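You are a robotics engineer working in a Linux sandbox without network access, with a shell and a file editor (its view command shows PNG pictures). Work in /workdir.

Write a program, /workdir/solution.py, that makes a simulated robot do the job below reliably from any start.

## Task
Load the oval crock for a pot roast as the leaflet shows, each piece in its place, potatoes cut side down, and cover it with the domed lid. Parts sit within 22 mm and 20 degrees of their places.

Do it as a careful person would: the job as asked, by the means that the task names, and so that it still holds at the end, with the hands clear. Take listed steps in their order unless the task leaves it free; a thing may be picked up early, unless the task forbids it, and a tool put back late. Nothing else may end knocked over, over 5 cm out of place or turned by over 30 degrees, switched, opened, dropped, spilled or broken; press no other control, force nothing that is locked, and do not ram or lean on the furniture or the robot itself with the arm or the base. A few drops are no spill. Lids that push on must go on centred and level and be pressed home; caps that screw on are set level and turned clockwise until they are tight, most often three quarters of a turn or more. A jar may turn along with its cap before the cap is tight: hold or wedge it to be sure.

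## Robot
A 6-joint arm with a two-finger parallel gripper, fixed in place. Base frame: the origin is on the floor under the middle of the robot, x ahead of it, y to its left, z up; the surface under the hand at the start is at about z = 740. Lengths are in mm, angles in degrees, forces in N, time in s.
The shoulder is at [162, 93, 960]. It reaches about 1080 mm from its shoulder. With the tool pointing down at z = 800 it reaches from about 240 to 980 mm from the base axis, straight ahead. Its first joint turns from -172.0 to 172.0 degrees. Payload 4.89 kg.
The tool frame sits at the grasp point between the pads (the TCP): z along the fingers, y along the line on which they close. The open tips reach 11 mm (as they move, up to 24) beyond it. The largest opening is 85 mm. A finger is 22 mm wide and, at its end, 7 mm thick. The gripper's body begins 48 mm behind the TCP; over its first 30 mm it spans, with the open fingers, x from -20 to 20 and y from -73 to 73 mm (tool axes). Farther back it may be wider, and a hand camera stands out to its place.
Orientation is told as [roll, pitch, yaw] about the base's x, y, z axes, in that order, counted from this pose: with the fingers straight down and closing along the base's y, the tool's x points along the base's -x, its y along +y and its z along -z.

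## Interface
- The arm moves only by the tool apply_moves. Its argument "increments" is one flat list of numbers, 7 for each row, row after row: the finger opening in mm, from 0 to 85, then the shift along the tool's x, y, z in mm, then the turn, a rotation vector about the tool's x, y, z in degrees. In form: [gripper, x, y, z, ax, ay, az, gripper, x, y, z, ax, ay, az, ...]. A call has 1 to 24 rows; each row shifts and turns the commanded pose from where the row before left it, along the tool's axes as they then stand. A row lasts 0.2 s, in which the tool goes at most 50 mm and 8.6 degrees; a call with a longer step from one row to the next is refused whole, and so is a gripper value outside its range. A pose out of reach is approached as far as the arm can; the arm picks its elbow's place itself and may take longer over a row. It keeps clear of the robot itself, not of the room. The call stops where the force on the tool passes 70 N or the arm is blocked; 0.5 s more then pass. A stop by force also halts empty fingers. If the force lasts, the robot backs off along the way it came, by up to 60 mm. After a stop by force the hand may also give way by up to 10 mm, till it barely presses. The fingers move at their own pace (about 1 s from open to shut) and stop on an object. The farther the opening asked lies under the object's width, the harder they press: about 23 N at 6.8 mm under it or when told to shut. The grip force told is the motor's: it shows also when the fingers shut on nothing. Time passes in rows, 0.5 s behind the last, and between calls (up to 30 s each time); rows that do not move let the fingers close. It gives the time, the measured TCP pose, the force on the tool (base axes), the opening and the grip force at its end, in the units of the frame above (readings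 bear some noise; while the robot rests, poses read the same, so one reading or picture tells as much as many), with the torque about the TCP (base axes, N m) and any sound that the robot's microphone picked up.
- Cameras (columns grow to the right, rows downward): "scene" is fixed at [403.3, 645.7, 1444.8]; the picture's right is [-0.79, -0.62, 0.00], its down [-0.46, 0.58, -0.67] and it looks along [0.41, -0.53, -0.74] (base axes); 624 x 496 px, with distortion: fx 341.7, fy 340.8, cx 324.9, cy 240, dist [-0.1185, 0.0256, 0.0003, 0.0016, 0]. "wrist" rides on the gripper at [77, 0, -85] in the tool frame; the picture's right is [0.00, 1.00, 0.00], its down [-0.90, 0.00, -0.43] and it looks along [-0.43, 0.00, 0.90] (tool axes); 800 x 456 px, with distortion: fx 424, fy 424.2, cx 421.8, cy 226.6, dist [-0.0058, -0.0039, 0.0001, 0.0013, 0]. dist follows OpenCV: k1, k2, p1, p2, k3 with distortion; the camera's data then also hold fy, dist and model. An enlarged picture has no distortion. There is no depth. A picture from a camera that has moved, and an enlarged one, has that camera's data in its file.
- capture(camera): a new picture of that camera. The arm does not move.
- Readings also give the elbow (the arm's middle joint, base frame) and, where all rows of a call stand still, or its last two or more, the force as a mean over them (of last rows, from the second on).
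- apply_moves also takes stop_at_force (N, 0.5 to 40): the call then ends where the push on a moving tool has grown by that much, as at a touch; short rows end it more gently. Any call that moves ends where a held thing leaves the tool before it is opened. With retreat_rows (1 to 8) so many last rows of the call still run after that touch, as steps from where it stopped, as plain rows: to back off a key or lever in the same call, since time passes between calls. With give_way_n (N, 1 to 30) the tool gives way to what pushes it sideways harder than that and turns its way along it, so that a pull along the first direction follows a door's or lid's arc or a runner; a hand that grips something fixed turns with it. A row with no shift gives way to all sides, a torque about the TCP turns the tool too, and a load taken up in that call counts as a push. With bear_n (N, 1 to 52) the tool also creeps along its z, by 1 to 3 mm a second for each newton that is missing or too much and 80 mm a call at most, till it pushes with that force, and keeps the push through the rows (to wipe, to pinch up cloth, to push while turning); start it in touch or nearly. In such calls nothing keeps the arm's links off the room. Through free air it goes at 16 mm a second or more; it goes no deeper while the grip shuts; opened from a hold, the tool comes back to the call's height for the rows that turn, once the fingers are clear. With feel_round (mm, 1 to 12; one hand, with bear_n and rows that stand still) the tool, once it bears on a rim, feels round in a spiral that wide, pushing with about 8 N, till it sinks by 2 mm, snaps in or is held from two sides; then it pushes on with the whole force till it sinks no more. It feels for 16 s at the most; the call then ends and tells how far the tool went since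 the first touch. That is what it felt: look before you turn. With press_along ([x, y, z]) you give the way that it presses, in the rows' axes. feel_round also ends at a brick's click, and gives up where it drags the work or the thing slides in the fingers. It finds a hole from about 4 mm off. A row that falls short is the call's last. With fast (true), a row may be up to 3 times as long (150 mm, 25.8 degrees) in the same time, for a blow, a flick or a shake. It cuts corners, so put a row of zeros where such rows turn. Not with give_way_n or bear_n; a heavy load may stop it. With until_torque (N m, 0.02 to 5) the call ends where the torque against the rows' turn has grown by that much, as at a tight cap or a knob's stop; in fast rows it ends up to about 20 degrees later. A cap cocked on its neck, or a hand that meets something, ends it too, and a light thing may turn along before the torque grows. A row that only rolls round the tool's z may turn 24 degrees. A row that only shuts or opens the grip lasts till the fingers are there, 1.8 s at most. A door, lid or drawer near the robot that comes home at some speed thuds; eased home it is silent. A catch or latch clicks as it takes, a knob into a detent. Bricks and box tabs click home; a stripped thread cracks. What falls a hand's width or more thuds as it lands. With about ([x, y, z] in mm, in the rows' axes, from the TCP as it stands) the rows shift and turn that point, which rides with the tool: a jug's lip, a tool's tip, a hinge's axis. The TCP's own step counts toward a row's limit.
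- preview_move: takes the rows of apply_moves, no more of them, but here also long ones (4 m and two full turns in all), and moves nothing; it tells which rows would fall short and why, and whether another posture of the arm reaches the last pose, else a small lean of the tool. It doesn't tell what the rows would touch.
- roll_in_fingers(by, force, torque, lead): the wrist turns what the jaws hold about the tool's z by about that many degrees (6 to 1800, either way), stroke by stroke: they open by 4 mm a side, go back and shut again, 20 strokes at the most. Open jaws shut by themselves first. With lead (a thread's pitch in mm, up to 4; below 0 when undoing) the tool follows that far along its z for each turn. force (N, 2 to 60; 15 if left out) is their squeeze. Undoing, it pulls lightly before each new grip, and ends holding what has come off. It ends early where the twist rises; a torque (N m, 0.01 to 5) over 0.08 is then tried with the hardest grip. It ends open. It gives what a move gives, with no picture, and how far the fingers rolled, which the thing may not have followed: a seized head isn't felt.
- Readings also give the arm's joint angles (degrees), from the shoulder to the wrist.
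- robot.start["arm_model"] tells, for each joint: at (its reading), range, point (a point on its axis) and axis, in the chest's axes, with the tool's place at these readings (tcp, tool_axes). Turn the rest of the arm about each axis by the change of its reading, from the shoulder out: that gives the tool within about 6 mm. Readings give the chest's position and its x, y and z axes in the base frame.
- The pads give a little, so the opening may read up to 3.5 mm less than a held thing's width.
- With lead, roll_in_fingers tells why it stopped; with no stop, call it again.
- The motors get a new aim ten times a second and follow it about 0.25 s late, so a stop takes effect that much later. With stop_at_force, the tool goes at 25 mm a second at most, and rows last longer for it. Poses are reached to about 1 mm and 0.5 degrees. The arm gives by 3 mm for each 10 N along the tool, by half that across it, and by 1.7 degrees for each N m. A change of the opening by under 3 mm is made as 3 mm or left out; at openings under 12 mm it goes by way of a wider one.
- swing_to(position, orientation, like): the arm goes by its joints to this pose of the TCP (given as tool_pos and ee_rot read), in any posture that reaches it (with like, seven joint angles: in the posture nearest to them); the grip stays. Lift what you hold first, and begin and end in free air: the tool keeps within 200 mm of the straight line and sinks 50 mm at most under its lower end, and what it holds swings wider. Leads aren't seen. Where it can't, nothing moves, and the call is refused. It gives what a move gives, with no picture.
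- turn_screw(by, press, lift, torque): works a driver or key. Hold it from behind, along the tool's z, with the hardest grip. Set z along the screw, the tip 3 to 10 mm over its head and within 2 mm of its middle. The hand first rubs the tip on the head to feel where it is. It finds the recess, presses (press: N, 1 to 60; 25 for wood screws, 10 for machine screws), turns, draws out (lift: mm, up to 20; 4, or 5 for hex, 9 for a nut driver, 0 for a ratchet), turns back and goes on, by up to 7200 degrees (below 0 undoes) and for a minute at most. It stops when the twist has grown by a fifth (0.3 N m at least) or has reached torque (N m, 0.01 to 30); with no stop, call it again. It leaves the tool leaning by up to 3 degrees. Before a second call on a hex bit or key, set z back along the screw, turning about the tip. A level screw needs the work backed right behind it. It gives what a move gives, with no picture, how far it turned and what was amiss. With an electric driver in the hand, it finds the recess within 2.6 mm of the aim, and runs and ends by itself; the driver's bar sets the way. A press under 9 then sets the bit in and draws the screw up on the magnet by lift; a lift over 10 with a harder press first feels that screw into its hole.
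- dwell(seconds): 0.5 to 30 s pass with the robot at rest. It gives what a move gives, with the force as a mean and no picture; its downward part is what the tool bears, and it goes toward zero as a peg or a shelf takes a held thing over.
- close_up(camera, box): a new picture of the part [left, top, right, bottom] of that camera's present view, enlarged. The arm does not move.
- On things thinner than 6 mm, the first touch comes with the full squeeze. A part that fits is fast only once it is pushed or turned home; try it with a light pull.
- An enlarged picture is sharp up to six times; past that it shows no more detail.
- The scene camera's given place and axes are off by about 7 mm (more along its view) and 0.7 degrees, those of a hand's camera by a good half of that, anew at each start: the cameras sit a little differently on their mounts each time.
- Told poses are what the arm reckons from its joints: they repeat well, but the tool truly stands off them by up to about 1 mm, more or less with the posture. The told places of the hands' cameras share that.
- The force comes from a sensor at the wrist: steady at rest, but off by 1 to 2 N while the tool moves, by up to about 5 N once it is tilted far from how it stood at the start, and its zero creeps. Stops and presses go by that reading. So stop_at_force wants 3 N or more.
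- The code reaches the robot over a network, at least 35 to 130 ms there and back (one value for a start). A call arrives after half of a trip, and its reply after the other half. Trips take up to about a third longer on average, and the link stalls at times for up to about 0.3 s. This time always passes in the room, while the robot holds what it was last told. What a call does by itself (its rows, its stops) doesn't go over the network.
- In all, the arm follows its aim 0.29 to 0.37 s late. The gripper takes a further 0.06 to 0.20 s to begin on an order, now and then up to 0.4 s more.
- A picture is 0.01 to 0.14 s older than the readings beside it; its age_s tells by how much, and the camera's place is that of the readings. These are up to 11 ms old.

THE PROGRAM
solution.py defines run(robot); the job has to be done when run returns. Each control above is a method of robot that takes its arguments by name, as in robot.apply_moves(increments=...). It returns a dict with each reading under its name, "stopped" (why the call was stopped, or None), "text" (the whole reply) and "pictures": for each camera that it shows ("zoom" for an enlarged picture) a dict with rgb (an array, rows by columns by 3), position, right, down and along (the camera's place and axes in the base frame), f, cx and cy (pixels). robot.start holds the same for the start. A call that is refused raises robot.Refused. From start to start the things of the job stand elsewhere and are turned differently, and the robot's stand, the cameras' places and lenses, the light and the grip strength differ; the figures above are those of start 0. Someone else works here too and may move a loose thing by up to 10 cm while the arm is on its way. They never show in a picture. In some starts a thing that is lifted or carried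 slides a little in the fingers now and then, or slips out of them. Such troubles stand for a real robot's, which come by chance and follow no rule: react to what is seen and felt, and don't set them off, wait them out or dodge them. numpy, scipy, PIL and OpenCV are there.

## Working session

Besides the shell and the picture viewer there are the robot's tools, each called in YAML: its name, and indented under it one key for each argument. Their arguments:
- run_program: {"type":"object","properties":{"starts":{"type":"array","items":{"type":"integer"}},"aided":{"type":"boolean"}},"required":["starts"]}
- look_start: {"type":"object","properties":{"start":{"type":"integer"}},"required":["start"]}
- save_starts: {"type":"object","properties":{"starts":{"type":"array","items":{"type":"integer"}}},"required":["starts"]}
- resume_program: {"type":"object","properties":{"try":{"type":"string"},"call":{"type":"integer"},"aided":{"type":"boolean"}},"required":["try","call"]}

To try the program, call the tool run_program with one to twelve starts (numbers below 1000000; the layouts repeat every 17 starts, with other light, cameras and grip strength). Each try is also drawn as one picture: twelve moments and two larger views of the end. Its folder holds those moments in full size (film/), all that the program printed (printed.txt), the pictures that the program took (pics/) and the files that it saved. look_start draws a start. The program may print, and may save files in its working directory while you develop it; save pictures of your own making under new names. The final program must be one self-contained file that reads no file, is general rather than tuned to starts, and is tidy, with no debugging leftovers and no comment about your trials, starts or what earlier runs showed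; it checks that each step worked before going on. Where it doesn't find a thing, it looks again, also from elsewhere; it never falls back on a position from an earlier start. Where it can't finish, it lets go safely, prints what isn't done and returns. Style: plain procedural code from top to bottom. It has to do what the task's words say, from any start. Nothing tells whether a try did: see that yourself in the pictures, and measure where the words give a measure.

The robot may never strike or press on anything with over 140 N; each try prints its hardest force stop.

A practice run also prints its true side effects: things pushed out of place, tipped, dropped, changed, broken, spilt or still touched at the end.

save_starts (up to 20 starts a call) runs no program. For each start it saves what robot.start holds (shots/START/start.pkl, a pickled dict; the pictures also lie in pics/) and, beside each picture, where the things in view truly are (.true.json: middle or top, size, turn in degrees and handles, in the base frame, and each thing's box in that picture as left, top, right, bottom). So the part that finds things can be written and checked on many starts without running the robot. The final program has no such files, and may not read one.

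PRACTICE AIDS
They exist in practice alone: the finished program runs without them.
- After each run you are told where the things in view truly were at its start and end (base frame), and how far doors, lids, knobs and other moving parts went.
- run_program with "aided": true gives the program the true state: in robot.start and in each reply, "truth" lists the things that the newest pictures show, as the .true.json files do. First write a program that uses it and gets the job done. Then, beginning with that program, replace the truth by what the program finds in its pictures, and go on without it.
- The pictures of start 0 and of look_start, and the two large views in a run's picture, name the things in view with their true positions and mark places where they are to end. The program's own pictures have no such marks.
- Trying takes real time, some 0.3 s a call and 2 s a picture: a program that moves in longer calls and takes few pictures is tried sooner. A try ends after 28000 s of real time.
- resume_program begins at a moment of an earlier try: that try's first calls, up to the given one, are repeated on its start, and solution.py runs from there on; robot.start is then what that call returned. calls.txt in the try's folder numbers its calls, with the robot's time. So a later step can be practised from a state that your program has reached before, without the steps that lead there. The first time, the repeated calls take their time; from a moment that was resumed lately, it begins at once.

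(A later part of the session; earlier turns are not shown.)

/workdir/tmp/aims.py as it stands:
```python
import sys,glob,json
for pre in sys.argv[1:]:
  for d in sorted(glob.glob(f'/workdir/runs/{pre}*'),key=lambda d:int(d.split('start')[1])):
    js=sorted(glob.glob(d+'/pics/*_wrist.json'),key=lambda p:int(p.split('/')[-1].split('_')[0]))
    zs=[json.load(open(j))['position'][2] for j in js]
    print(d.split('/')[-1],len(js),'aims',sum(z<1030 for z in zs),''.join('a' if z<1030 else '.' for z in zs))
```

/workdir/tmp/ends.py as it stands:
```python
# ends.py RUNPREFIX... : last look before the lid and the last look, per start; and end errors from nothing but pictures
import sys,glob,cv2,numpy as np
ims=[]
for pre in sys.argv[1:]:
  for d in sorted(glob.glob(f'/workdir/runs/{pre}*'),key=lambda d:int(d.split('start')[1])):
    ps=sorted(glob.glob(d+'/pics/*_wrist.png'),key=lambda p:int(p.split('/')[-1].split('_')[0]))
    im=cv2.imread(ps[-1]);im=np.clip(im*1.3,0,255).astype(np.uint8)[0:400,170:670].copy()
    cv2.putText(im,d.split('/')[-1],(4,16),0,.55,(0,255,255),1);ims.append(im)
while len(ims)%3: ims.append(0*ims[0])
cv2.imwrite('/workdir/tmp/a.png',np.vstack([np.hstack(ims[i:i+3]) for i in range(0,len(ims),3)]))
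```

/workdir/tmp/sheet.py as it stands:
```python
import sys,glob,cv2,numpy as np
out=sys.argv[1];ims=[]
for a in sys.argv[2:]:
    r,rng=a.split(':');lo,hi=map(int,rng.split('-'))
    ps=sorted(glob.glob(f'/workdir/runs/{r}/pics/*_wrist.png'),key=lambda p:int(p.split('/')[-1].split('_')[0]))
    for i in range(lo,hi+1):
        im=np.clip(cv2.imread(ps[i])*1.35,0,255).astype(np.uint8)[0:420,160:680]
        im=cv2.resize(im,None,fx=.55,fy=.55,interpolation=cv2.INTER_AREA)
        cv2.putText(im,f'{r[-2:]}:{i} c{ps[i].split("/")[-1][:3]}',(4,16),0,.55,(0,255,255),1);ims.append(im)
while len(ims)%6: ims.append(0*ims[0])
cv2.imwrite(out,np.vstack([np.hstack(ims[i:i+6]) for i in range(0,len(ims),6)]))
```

View /workdir/tmp/b.png

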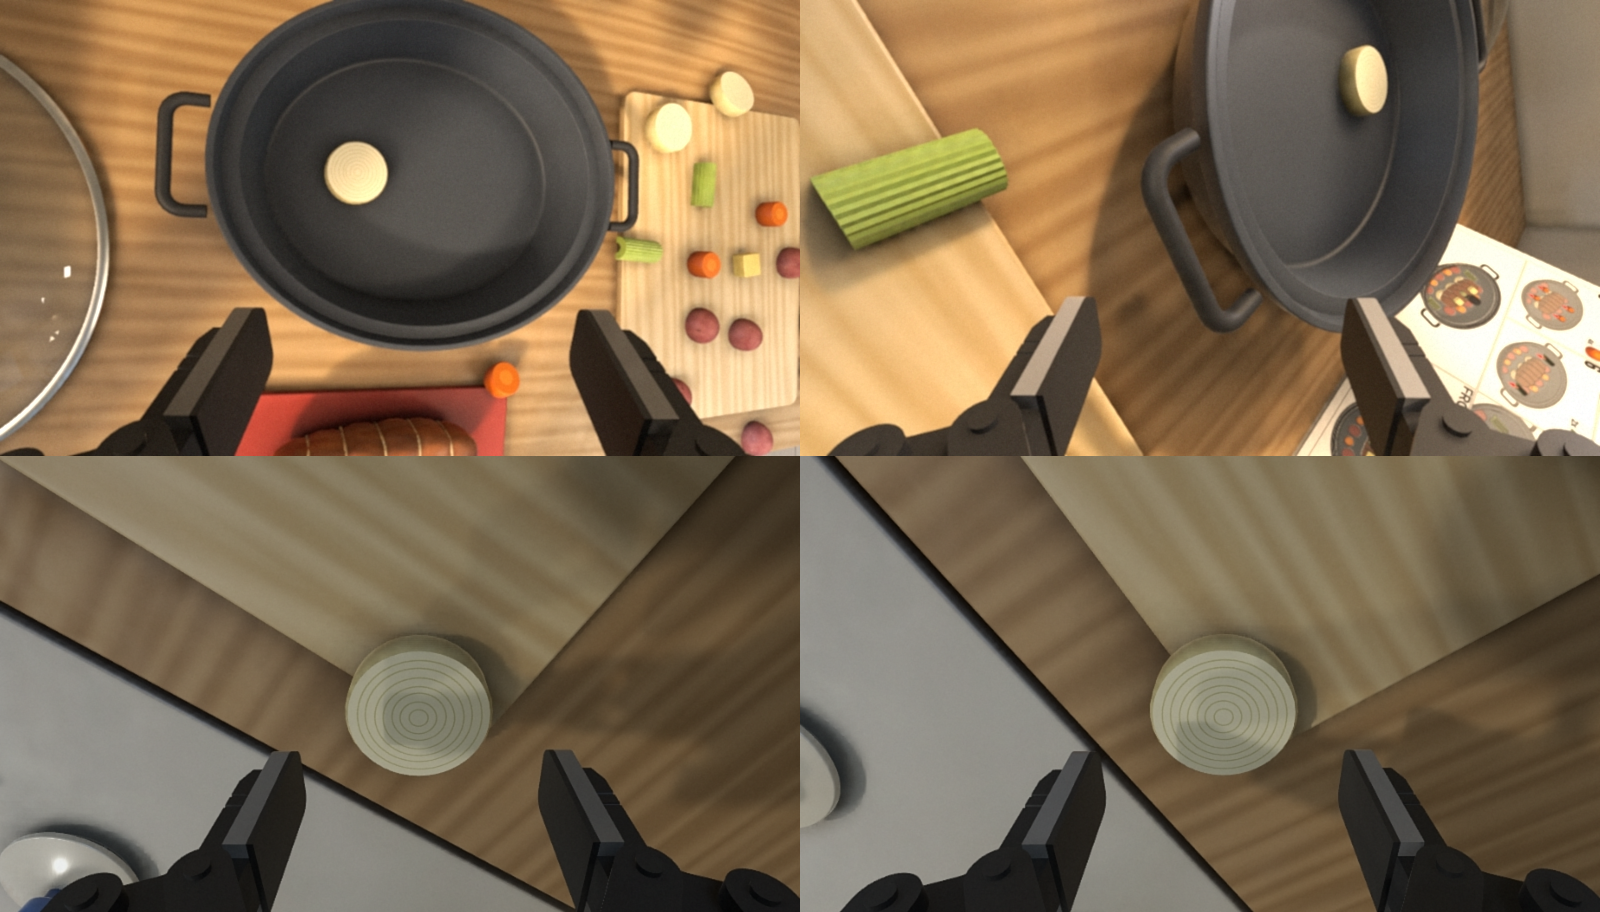

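run_program:
  starts: [75,77,78,79,80]

```text
start 75: the program ran to its end; ended at 852 s after 345 calls; force stops 0; side effects: none; picture: runs/047_start75/film.png
truly, at the start (base frame, mm): oval crock middle [888.0, 305.0, 776.0], turned -87.0 degrees; tied roast middle [619.0, 273.0, 779.0], turned -86.0 degrees; domed lid middle [813.0, 706.0, 783.0], turned -89.0 degrees; onion slice middle [959.0, -8.0, 758.0], turned -100.0 degrees; onion slice middle [947.0, -119.0, 758.0], turned -166.0 degrees; onion slice middle [1084.0, -215.0, 748.0], turned -41.0 degrees; potato half middle [574.0, 79.0, 751.0], turned -41.0 degrees; potato half middle [571.0, -207.0, 751.0], turned 89.0 degrees; potato half middle [598.0, -55.0, 758.0], turned 122.0 degrees; potato half middle [574.0, -274.0, 751.0], turned 94.0 degrees; potato half middle [691.0, -2.0, 761.0], turned -21.0 degrees; potato half middle [726.0, -68.0, 761.0], turned -89.0 degrees; carrot slice middle [980.0, -210.0, 760.0], turned -63.0 degrees; carrot slice middle [881.0, -285.0, 750.0], turned 119.0 degrees; carrot slice middle [664.0, 90.0, 750.0], turned 134.0 degrees; carrot slice middle [800.0, -64.0, 760.0], turned -91.0 degrees
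truly, at the end (base frame, mm): oval crock middle [888.0, 305.0, 776.0], turned -87.0 degrees; tied roast middle [887.0, 301.0, 791.0], turned -87.0 degrees; domed lid middle [886.0, 306.0, 843.0], turned -178.0 degrees; onion slice middle [889.0, 306.0, 754.0], turned -98.0 degrees; onion slice middle [885.0, 369.0, 754.0], turned 13.0 degrees; potato half middle [942.0, 395.0, 757.0], turned 2.0 degrees; potato half middle [950.0, 214.0, 757.0], turned 90.0 degrees; potato half middle [966.0, 308.0, 757.0], turned -110.0 degrees; potato half middle [823.0, 386.0, 757.0], turned 102.0 degrees; potato half middle [832.0, 216.0, 757.0], turned 31.0 degrees; potato half middle [807.0, 301.0, 757.0], turned -63.0 degrees; carrot slice middle [966.0, 353.0, 756.0], turned -69.0 degrees; carrot slice middle [969.0, 263.0, 756.0], turned 139.0 degrees; carrot slice middle [807.0, 348.0, 756.0], turned 102.0 degrees; carrot slice middle [809.0, 255.0, 756.0], turned -95.0 degrees; celery piece middle [893.0, 190.0, 754.0], turned 93.0 degrees
The crock is loaded and covered.

start 77: the program ran to its end; ended at 701 s after 315 calls; force stops 0; side effects: none; picture: runs/047_start77/film.png
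truly, at the start (base frame, mm): oval crock middle [713.0, 367.0, 776.0], turned -90.0 degrees; tied roast middle [486.0, 356.0, 779.0], turned -85.0 degrees; domed lid middle [636.0, 763.0, 783.0], turned -93.0 degrees; onion slice middle [809.0, 42.0, 758.0], turned -100.0 degrees; onion slice middle [838.0, -73.0, 758.0], turned -175.0 degrees; onion slice middle [809.0, -195.0, 758.0], turned -41.0 degrees; potato half middle [563.0, -172.0, 761.0], turned 117.0 degrees; potato half middle [641.0, -200.0, 761.0], turned -69.0 degrees; potato half middle [499.0, -90.0, 761.0], turned -93.0 degrees; potato half middle [430.0, -179.0, 751.0], turned 71.0 degrees; potato half middle [531.0, 50.0, 761.0], turned -2.0 degrees; potato half middle [576.0, -18.0, 761.0], turned -89.0 degrees; carrot slice middle [419.0, -100.0, 750.0], turned -137.0 degrees; carrot slice middle [471.0, -252.0, 750.0], turned 130.0 degrees; carrot slice middle [518.0, 140.0, 750.0], turned 121.0 degrees; carrot slice middle [650.0, -14.0, 760.0], turned -91.0 degrees
truly, at the end (base frame, mm): oval crock middle [713.0, 367.0, 776.0], turned -90.0 degrees; tied roast middle [713.0, 365.0, 791.0], turned -92.0 degrees; domed lid middle [712.0, 367.0, 843.0], turned 179.0 degrees; onion slice middle [714.0, 306.0, 754.0], turned -141.0 degrees; potato half middle [634.0, 368.0, 757.0], turned 163.0 degrees; potato half middle [792.0, 367.0, 757.0], turned -19.0 degrees; potato half middle [770.0, 279.0, 757.0], turned -100.0 degrees; potato half middle [657.0, 454.0, 757.0], turned 41.0 degrees; potato half middle [650.0, 281.0, 757.0], turned 42.0 degrees; potato half middle [774.0, 453.0, 757.0], turned -34.0 degrees; carrot slice middle [633.0, 323.0, 756.0], turned -117.0 degrees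; carrot slice middle [636.0, 415.0, 756.0], turned 98.0 degrees; carrot slice middle [792.0, 409.0, 756.0], turned 169.0 degrees; carrot slice middle [790.0, 317.0, 756.0], turned -54.0 degrees; celery piece middle [712.0, 251.0, 754.0], turned -91.0 degrees; celery piece middle [713.0, 482.0, 754.0], turned 90.0 degrees
The crock is loaded and covered.

start 78: the program ran to its end; ended at 823 s after 350 calls; force stops 0; side effects: none; picture: runs/047_start78/film.png
truly, at the start (base frame, mm): oval crock middle [817.0, 397.0, 776.0], turned -87.0 degrees; tied roast middle [573.0, 413.0, 779.0], turned -86.0 degrees; domed lid middle [754.0, 783.0, 783.0], turned -86.0 degrees; onion slice middle [909.0, 92.0, 758.0], turned -100.0 degrees; onion slice middle [688.0, -44.0, 758.0], turned -105.0 degrees; onion slice middle [1091.0, -13.0, 748.0], turned 110.0 degrees; potato half middle [611.0, 71.0, 761.0], turned 82.0 degrees; potato half middle [798.0, 95.0, 761.0], turned -159.0 degrees; potato half middle [544.0, -157.0, 757.0], turned -94.0 degrees; potato half middle [507.0, 2.0, 751.0], turned 144.0 degrees; potato half middle [540.0, 197.0, 751.0], turned 9.0 degrees; potato half middle [676.0, 32.0, 761.0], turned -89.0 degrees; carrot slice middle [612.0, -148.0, 760.0], turned -74.0 degrees; carrot slice middle [998.0, -107.0, 750.0], turned -1.0 degrees; carrot slice middle [673.0, 113.0, 760.0], turned 39.0 degrees; carrot slice middle [750.0, 36.0, 760.0], turned -91.0 degrees
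truly, at the end (base frame, mm): oval crock middle [817.0, 397.0, 776.0], turned -87.0 degrees; tied roast middle [820.0, 395.0, 791.0], turned -88.0 degrees; domed lid middle [820.0, 395.0, 843.0], turned -177.0 degrees; onion slice middle [824.0, 336.0, 754.0], turned -33.0 degrees; potato half middle [881.0, 312.0, 757.0], turned 56.0 degrees; potato half middle [738.0, 392.0, 757.0], turned -140.0 degrees; potato half middle [895.0, 399.0, 757.0], turned -88.0 degrees; potato half middle [873.0, 485.0, 757.0], turned -168.0 degrees; potato half middle [755.0, 481.0, 757.0], turned -32.0 degrees; potato half middle [763.0, 306.0, 757.0], turned -31.0 degrees; carrot slice middle [898.0, 354.0, 756.0], turned -22.0 degrees; carrot slice middle [737.0, 439.0, 756.0], turned 84.0 degrees; carrot slice middle [893.0, 446.0, 756.0], turned 86.0 degrees; carrot slice middle [741.0, 345.0, 756.0], turned -29.0 degrees; celery piece middle [813.0, 511.0, 754.0], turned 93.0 degrees; celery piece middle [823.0, 281.0, 754.0], turned -88.0 degrees
The crock is loaded and covered.

start 79: the program ran to its end; ended at 837 s after 356 calls; force stops 0; side effects: none; picture: runs/047_start79/film.png
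truly, at the start (base frame, mm): oval crock middle [843.0, 332.0, 776.0], turned -89.0 degrees; tied roast middle [588.0, 350.0, 779.0], turned -84.0 degrees; domed lid middle [782.0, 718.0, 783.0], turned -86.0 degrees; onion slice middle [909.0, 42.0, 758.0], turned -100.0 degrees; onion slice middle [946.0, -34.0, 758.0], turned -173.0 degrees; onion slice middle [961.0, -242.0, 748.0], turned 85.0 degrees; potato half middle [831.0, -164.0, 761.0], turned -107.0 degrees; potato half middle [603.0, 203.0, 759.0], turned -137.0 degrees; potato half middle [689.0, -220.0, 757.0], turned 21.0 degrees; potato half middle [651.0, -137.0, 761.0], turned -166.0 degrees; potato half middle [564.0, -14.0, 761.0], turned -9.0 degrees; potato half middle [676.0, -18.0, 761.0], turned -89.0 degrees; carrot slice middle [806.0, -99.0, 760.0], turned -154.0 degrees; carrot slice middle [543.0, 77.0, 755.0], turned -179.0 degrees; carrot slice middle [624.0, 141.0, 750.0], turned 52.0 degrees; carrot slice middle [750.0, -14.0, 760.0], turned -91.0 degrees
truly, at the end (base frame, mm): oval crock middle [843.0, 332.0, 776.0], turned -89.0 degrees; tied roast middle [844.0, 328.0, 791.0], turned -91.0 degrees; domed lid middle [844.0, 333.0, 843.0], turned -179.0 degrees; potato half middle [764.0, 331.0, 757.0], turned -68.0 degrees; potato half middle [782.0, 420.0, 757.0], turned 135.0 degrees; potato half middle [924.0, 338.0, 757.0], turned 91.0 degrees; potato half middle [903.0, 248.0, 757.0], turned -178.0 degrees; potato half middle [901.0, 420.0, 757.0], turned 47.0 degrees; potato half middle [785.0, 244.0, 757.0], turned -34.0 degrees; carrot slice middle [764.0, 285.0, 756.0], turned -151.0 degrees; carrot slice middle [924.0, 384.0, 756.0], turned 62.0 degrees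; carrot slice middle [924.0, 285.0, 756.0], turned 58.0 degrees; carrot slice middle [763.0, 378.0, 756.0], turned -125.0 degrees; celery piece middle [847.0, 215.0, 754.0], turned 91.0 degrees; celery piece middle [843.0, 447.0, 754.0], turned -89.0 degrees; butter pat middle [845.0, 285.0, 828.0], turned -90.0 degrees
The crock is loaded and covered.

start 80: the program ran to its end; ended at 873 s after 358 calls; force stops 0; side effects: none; picture: runs/047_start80/film.png
truly, at the start (base frame, mm): oval crock middle [776.0, 346.0, 776.0], turned -90.0 degrees; tied roast middle [544.0, 336.0, 779.0], turned -85.0 degrees; domed lid middle [685.0, 731.0, 783.0], turned -93.0 degrees; onion slice middle [859.0, 42.0, 758.0], turned -100.0 degrees; onion slice middle [1021.0, -99.0, 748.0], turned -70.0 degrees; onion slice middle [617.0, -231.0, 748.0], turned -176.0 degrees; potato half middle [554.0, -140.0, 761.0], turned -96.0 degrees; potato half middle [478.0, -116.0, 751.0], turned 160.0 degrees; potato half middle [470.0, 63.0, 751.0], turned 111.0 degrees; potato half middle [656.0, 54.0, 761.0], turned -135.0 degrees; potato half middle [787.0, -115.0, 761.0], turned -91.0 degrees; potato half middle [626.0, -18.0, 761.0], turned -89.0 degrees; carrot slice middle [481.0, -182.0, 750.0], turned -176.0 degrees; carrot slice middle [879.0, -237.0, 750.0], turned -77.0 degrees; carrot slice middle [469.0, 134.0, 750.0], turned 4.0 degrees; carrot slice middle [700.0, -14.0, 760.0], turned -91.0 degrees
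truly, at the end (base frame, mm): oval crock middle [776.0, 346.0, 776.0], turned -90.0 degrees; tied roast middle [778.0, 346.0, 791.0], turned -89.0 degrees; domed lid middle [778.0, 346.0, 843.0], turned -179.0 degrees; onion slice middle [777.0, 407.0, 754.0], turned -37.0 degrees; onion slice middle [777.0, 346.0, 754.0], turned -43.0 degrees; onion slice middle [781.0, 284.0, 754.0], turned -43.0 degrees; potato half middle [719.0, 258.0, 757.0], turned -22.0 degrees; potato half middle [835.0, 257.0, 757.0], turned 142.0 degrees; potato half middle [716.0, 433.0, 757.0], turned 85.0 degrees; potato half middle [696.0, 344.0, 757.0], turned -107.0 degrees; potato half middle [855.0, 347.0, 757.0], turned -58.0 degrees; potato half middle [834.0, 431.0, 757.0], turned -62.0 degrees; carrot slice middle [857.0, 394.0, 756.0], turned 74.0 degrees; carrot slice middle [696.0, 390.0, 756.0], turned -111.0 degrees; carrot slice middle [698.0, 300.0, 756.0], turned -10.0 degrees; carrot slice middle [857.0, 305.0, 756.0], turned -103.0 degrees
The crock is loaded and covered.
```

```bash
cd /workdir && sed -n 48,60p runs/045_start76/calls.txt; python3 tmp/aims.py 047; python3 tmp/ends.py 047
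```

```text
48 132.1 s apply_moves
49 135.0 s apply_moves
50 135.1 s capture
51 141.0 s apply_moves
52 141.1 s capture
53 141.9 s apply_moves
54 144.2 s apply_moves
55 145.6 s apply_moves
56 147.2 s apply_moves
57 148.7 s apply_moves
58 150.1 s apply_moves
59 154.7 s apply_moves
60 154.7 s capture
047_start75 58 aims 21 ..............a.a.a.a.a.a.a.a.a.a.a.a.a.a.a...a.a.a.a.a.a.
047_start77 56 aims 20 ..............a.a.a.a.a.a.a.a.a.a.a.a.a...a.a.a.a.a.a.a.
047_start78 58 aims 21 ..............a...a.a.a.a.a.a.a.a.a.a.a.a.a.a.a.a.a.a.a.a.
047_start79 58 aims 21 ..............a.a.a.a.a.a.a.a.a.a.a.a.a.a.a.a.a.a.a.a...a.
047_start80 62 aims 22 ..............a.a.a.a.a.a.a...a.a...a.a.a.a.a.a.a.a.a.a.a.a.a.
```

```bash
cd /workdir && python3 tmp/sheet.py tmp/b.png 047_start75:42-47 047_start78:14-19 047_start79:52-57 047_start80:28-39; python3 - <<'E'
import re
s=open('/workdir/tmp/enderr.py').read()
new='''D={75:((888,305,-87),dict(roast=[(887,301)],lid=[(886,306)],onion=[(889,306),(885,369)],potato=[(942,395),(950,214),(966,308),(823,386),(832,216),(807,301)],carrot=[(966,353),(969,263),(807,348),(809,255)],celery=[(893,190)])),
77:((713,367,-90),dict(roast=[(713,365)],lid=[(712,367)],onion=[(714,306)],potato=[(634,368),(792,367),(770,279),(657,454),(650,281),(774,453)],carrot=[(633,323),(636,415),(792,409),(790,317)],celery=[(712,251),(713,482)])),
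78:((817,397,-87),dict(roast=[(820,395)],lid=[(820,395)],onion=[(824,336)],potato=[(881,312),(738,392),(895,399),(873,485),(755,481),(763,306)],carrot=[(898,354),(737,439),(893,446),(741,345)],celery=[(813,511),(823,281)])),
79:((843,332,-89),dict(roast=[(844,328)],lid=[(844,333)],potato=[(764,331),(782,420),(924,338),(903,248),(901,420),(785,244)],carrot=[(764,285),(924,384),(924,285),(763,378)],celery=[(847,215),(843,447)])),
80:((776,346,-90),dict(roast=[(778,346)],lid=[(778,346)],onion=[(777,407),(777,346),(781,284)],potato=[(719,258),(835,257),(716,433),(696,344),(855,347),(834,431)],carrot=[(857,394),(696,390),(698,300),(857,305)]))}
'''
exec(s[:s.index('D={')]+new+s[s.index('for s,'):])
E
sed -n 322,345p runs/047_start79/calls.txt
```

```text
75 {'roast': np.float64(4.1), 'lid': np.float64(2.2), 'onion': np.float64(3.1), 'potato': np.float64(7.2), 'carrot': np.float64(2.3), 'celery': np.float64(1.1)}
77 {'roast': np.float64(2.0), 'lid': np.float64(1.0), 'onion': np.float64(1.0), 'potato': np.float64(5.1), 'carrot': np.float64(4.7), 'celery': np.float64(1.1)}
78 {'roast': np.float64(3.6), 'lid': np.float64(3.6), 'onion': np.float64(3.8), 'potato': np.float64(3.6), 'carrot': np.float64(2.1), 'celery': np.float64(2.4)}
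79 {'roast': np.float64(4.1), 'lid': np.float64(1.4), 'potato': np.float64(4.7), 'carrot': np.float64(5.2), 'celery': np.float64(2.5)}
80 {'roast': np.float64(2.0), 'lid': np.float64(2.0), 'onion': np.float64(5.1), 'potato': np.float64(4.2), 'carrot': np.float64(5.2)}
322 767.4 s apply_moves
323 768.7 s apply_moves
324 774.4 s apply_moves
325 775.9 s apply_moves
326 776.0 s capture
327 783.0 s apply_moves
328 783.0 s capture
329 783.9 s apply_moves
330 786.2 s apply_moves
331 788.3 s apply_moves
332 789.4 s apply_moves
333 791.3 s apply_moves
334 792.8 s apply_moves
335 794.4 s apply_moves
336 800.1 s apply_moves
337 801.8 s apply_moves
338 801.8 s capture
339 803.9 s apply_moves
340 803.9 s capture
341 807.8 s apply_moves
342 807.9 s capture
343 813.8 s apply_moves
344 813.9 s capture
345 814.8 s apply_moves
```

View /workdir/tmp/a.png

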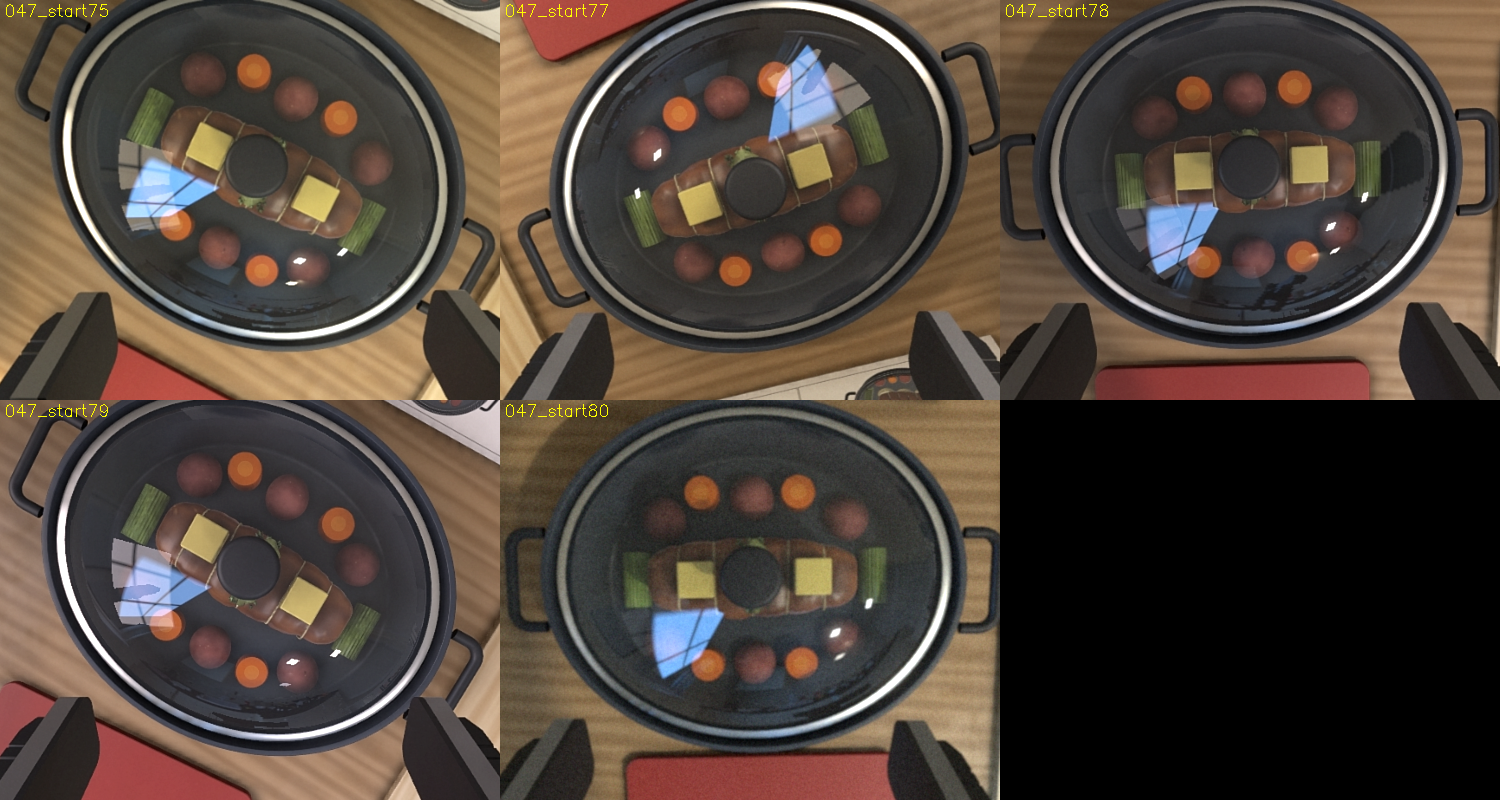

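View /workdir/tmp/b.png

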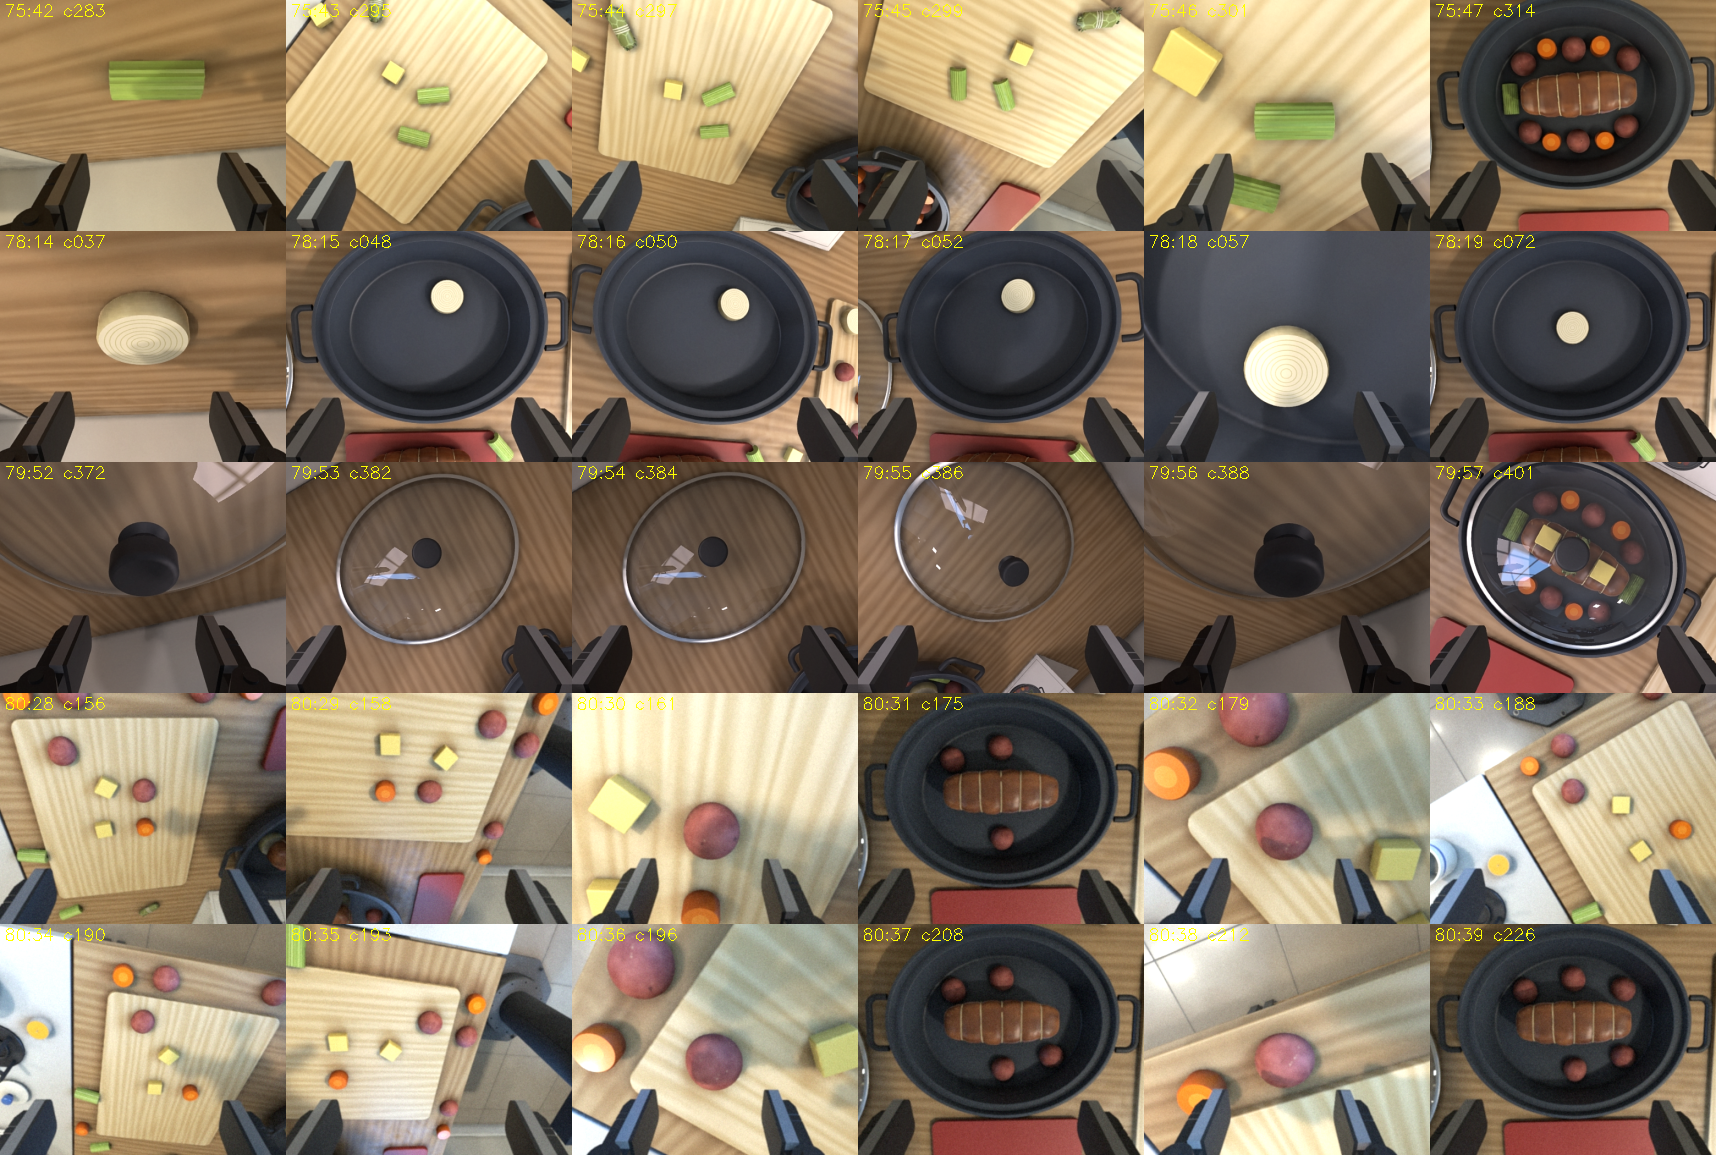

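```bash
cd /workdir && python3 tmp/sheet.py tmp/b.png 047_start80:26-31; echo 78; sed -n 27,44p runs/047_start78/calls.txt; echo 77; sed -n 27,44p runs/047_start77/calls.txt; ls runs/047_start80/pics | grep png | sed -n 26,33p; cmp solution.py tmp/solution_v4.py && cmp solution.py runs/047_start80/solution.py && echo "solution.py = tested build"; grep -n "open(\|pickle\|truth\|imwrite\|sleep" solution.py
```

```text
78
27 52.7 s capture
28 86.8 s apply_moves
29 86.8 s capture
30 87.8 s apply_moves
31 90.1 s apply_moves
32 91.6 s apply_moves
33 92.9 s apply_moves
34 94.3 s apply_moves
35 98.8 s apply_moves
36 104.2 s apply_moves
37 104.3 s capture
38 106.8 s apply_moves
39 106.8 s capture
40 109.7 s apply_moves
41 109.7 s capture
42 118.1 s apply_moves
43 119.2 s apply_moves
44 119.3 s capture
77
27 85.0 s apply_moves
28 85.0 s capture
29 85.9 s apply_moves
30 88.2 s apply_moves
31 89.7 s apply_moves
32 91.1 s apply_moves
33 95.3 s apply_moves
34 96.1 s apply_moves
35 101.4 s apply_moves
36 102.7 s apply_moves
37 104.5 s apply_moves
38 107.3 s apply_moves
39 107.4 s capture
40 113.5 s apply_moves
41 113.6 s capture
42 114.5 s apply_moves
43 116.8 s apply_moves
44 118.2 s apply_moves
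127_wrist.png
142_wrist.png
145_wrist.png
154_wrist.png
156_wrist.png
158_wrist.png
161_wrist.png
175_wrist.png
solution.py = tested build
```

View /workdir/tmp/b.png

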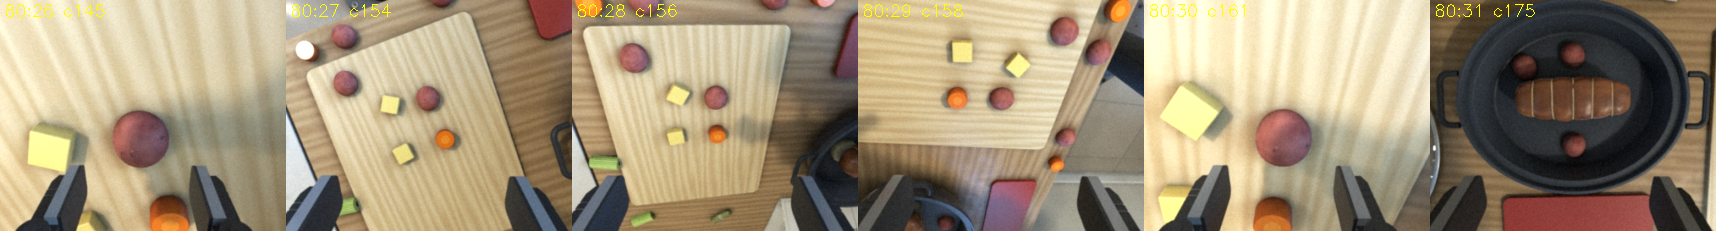

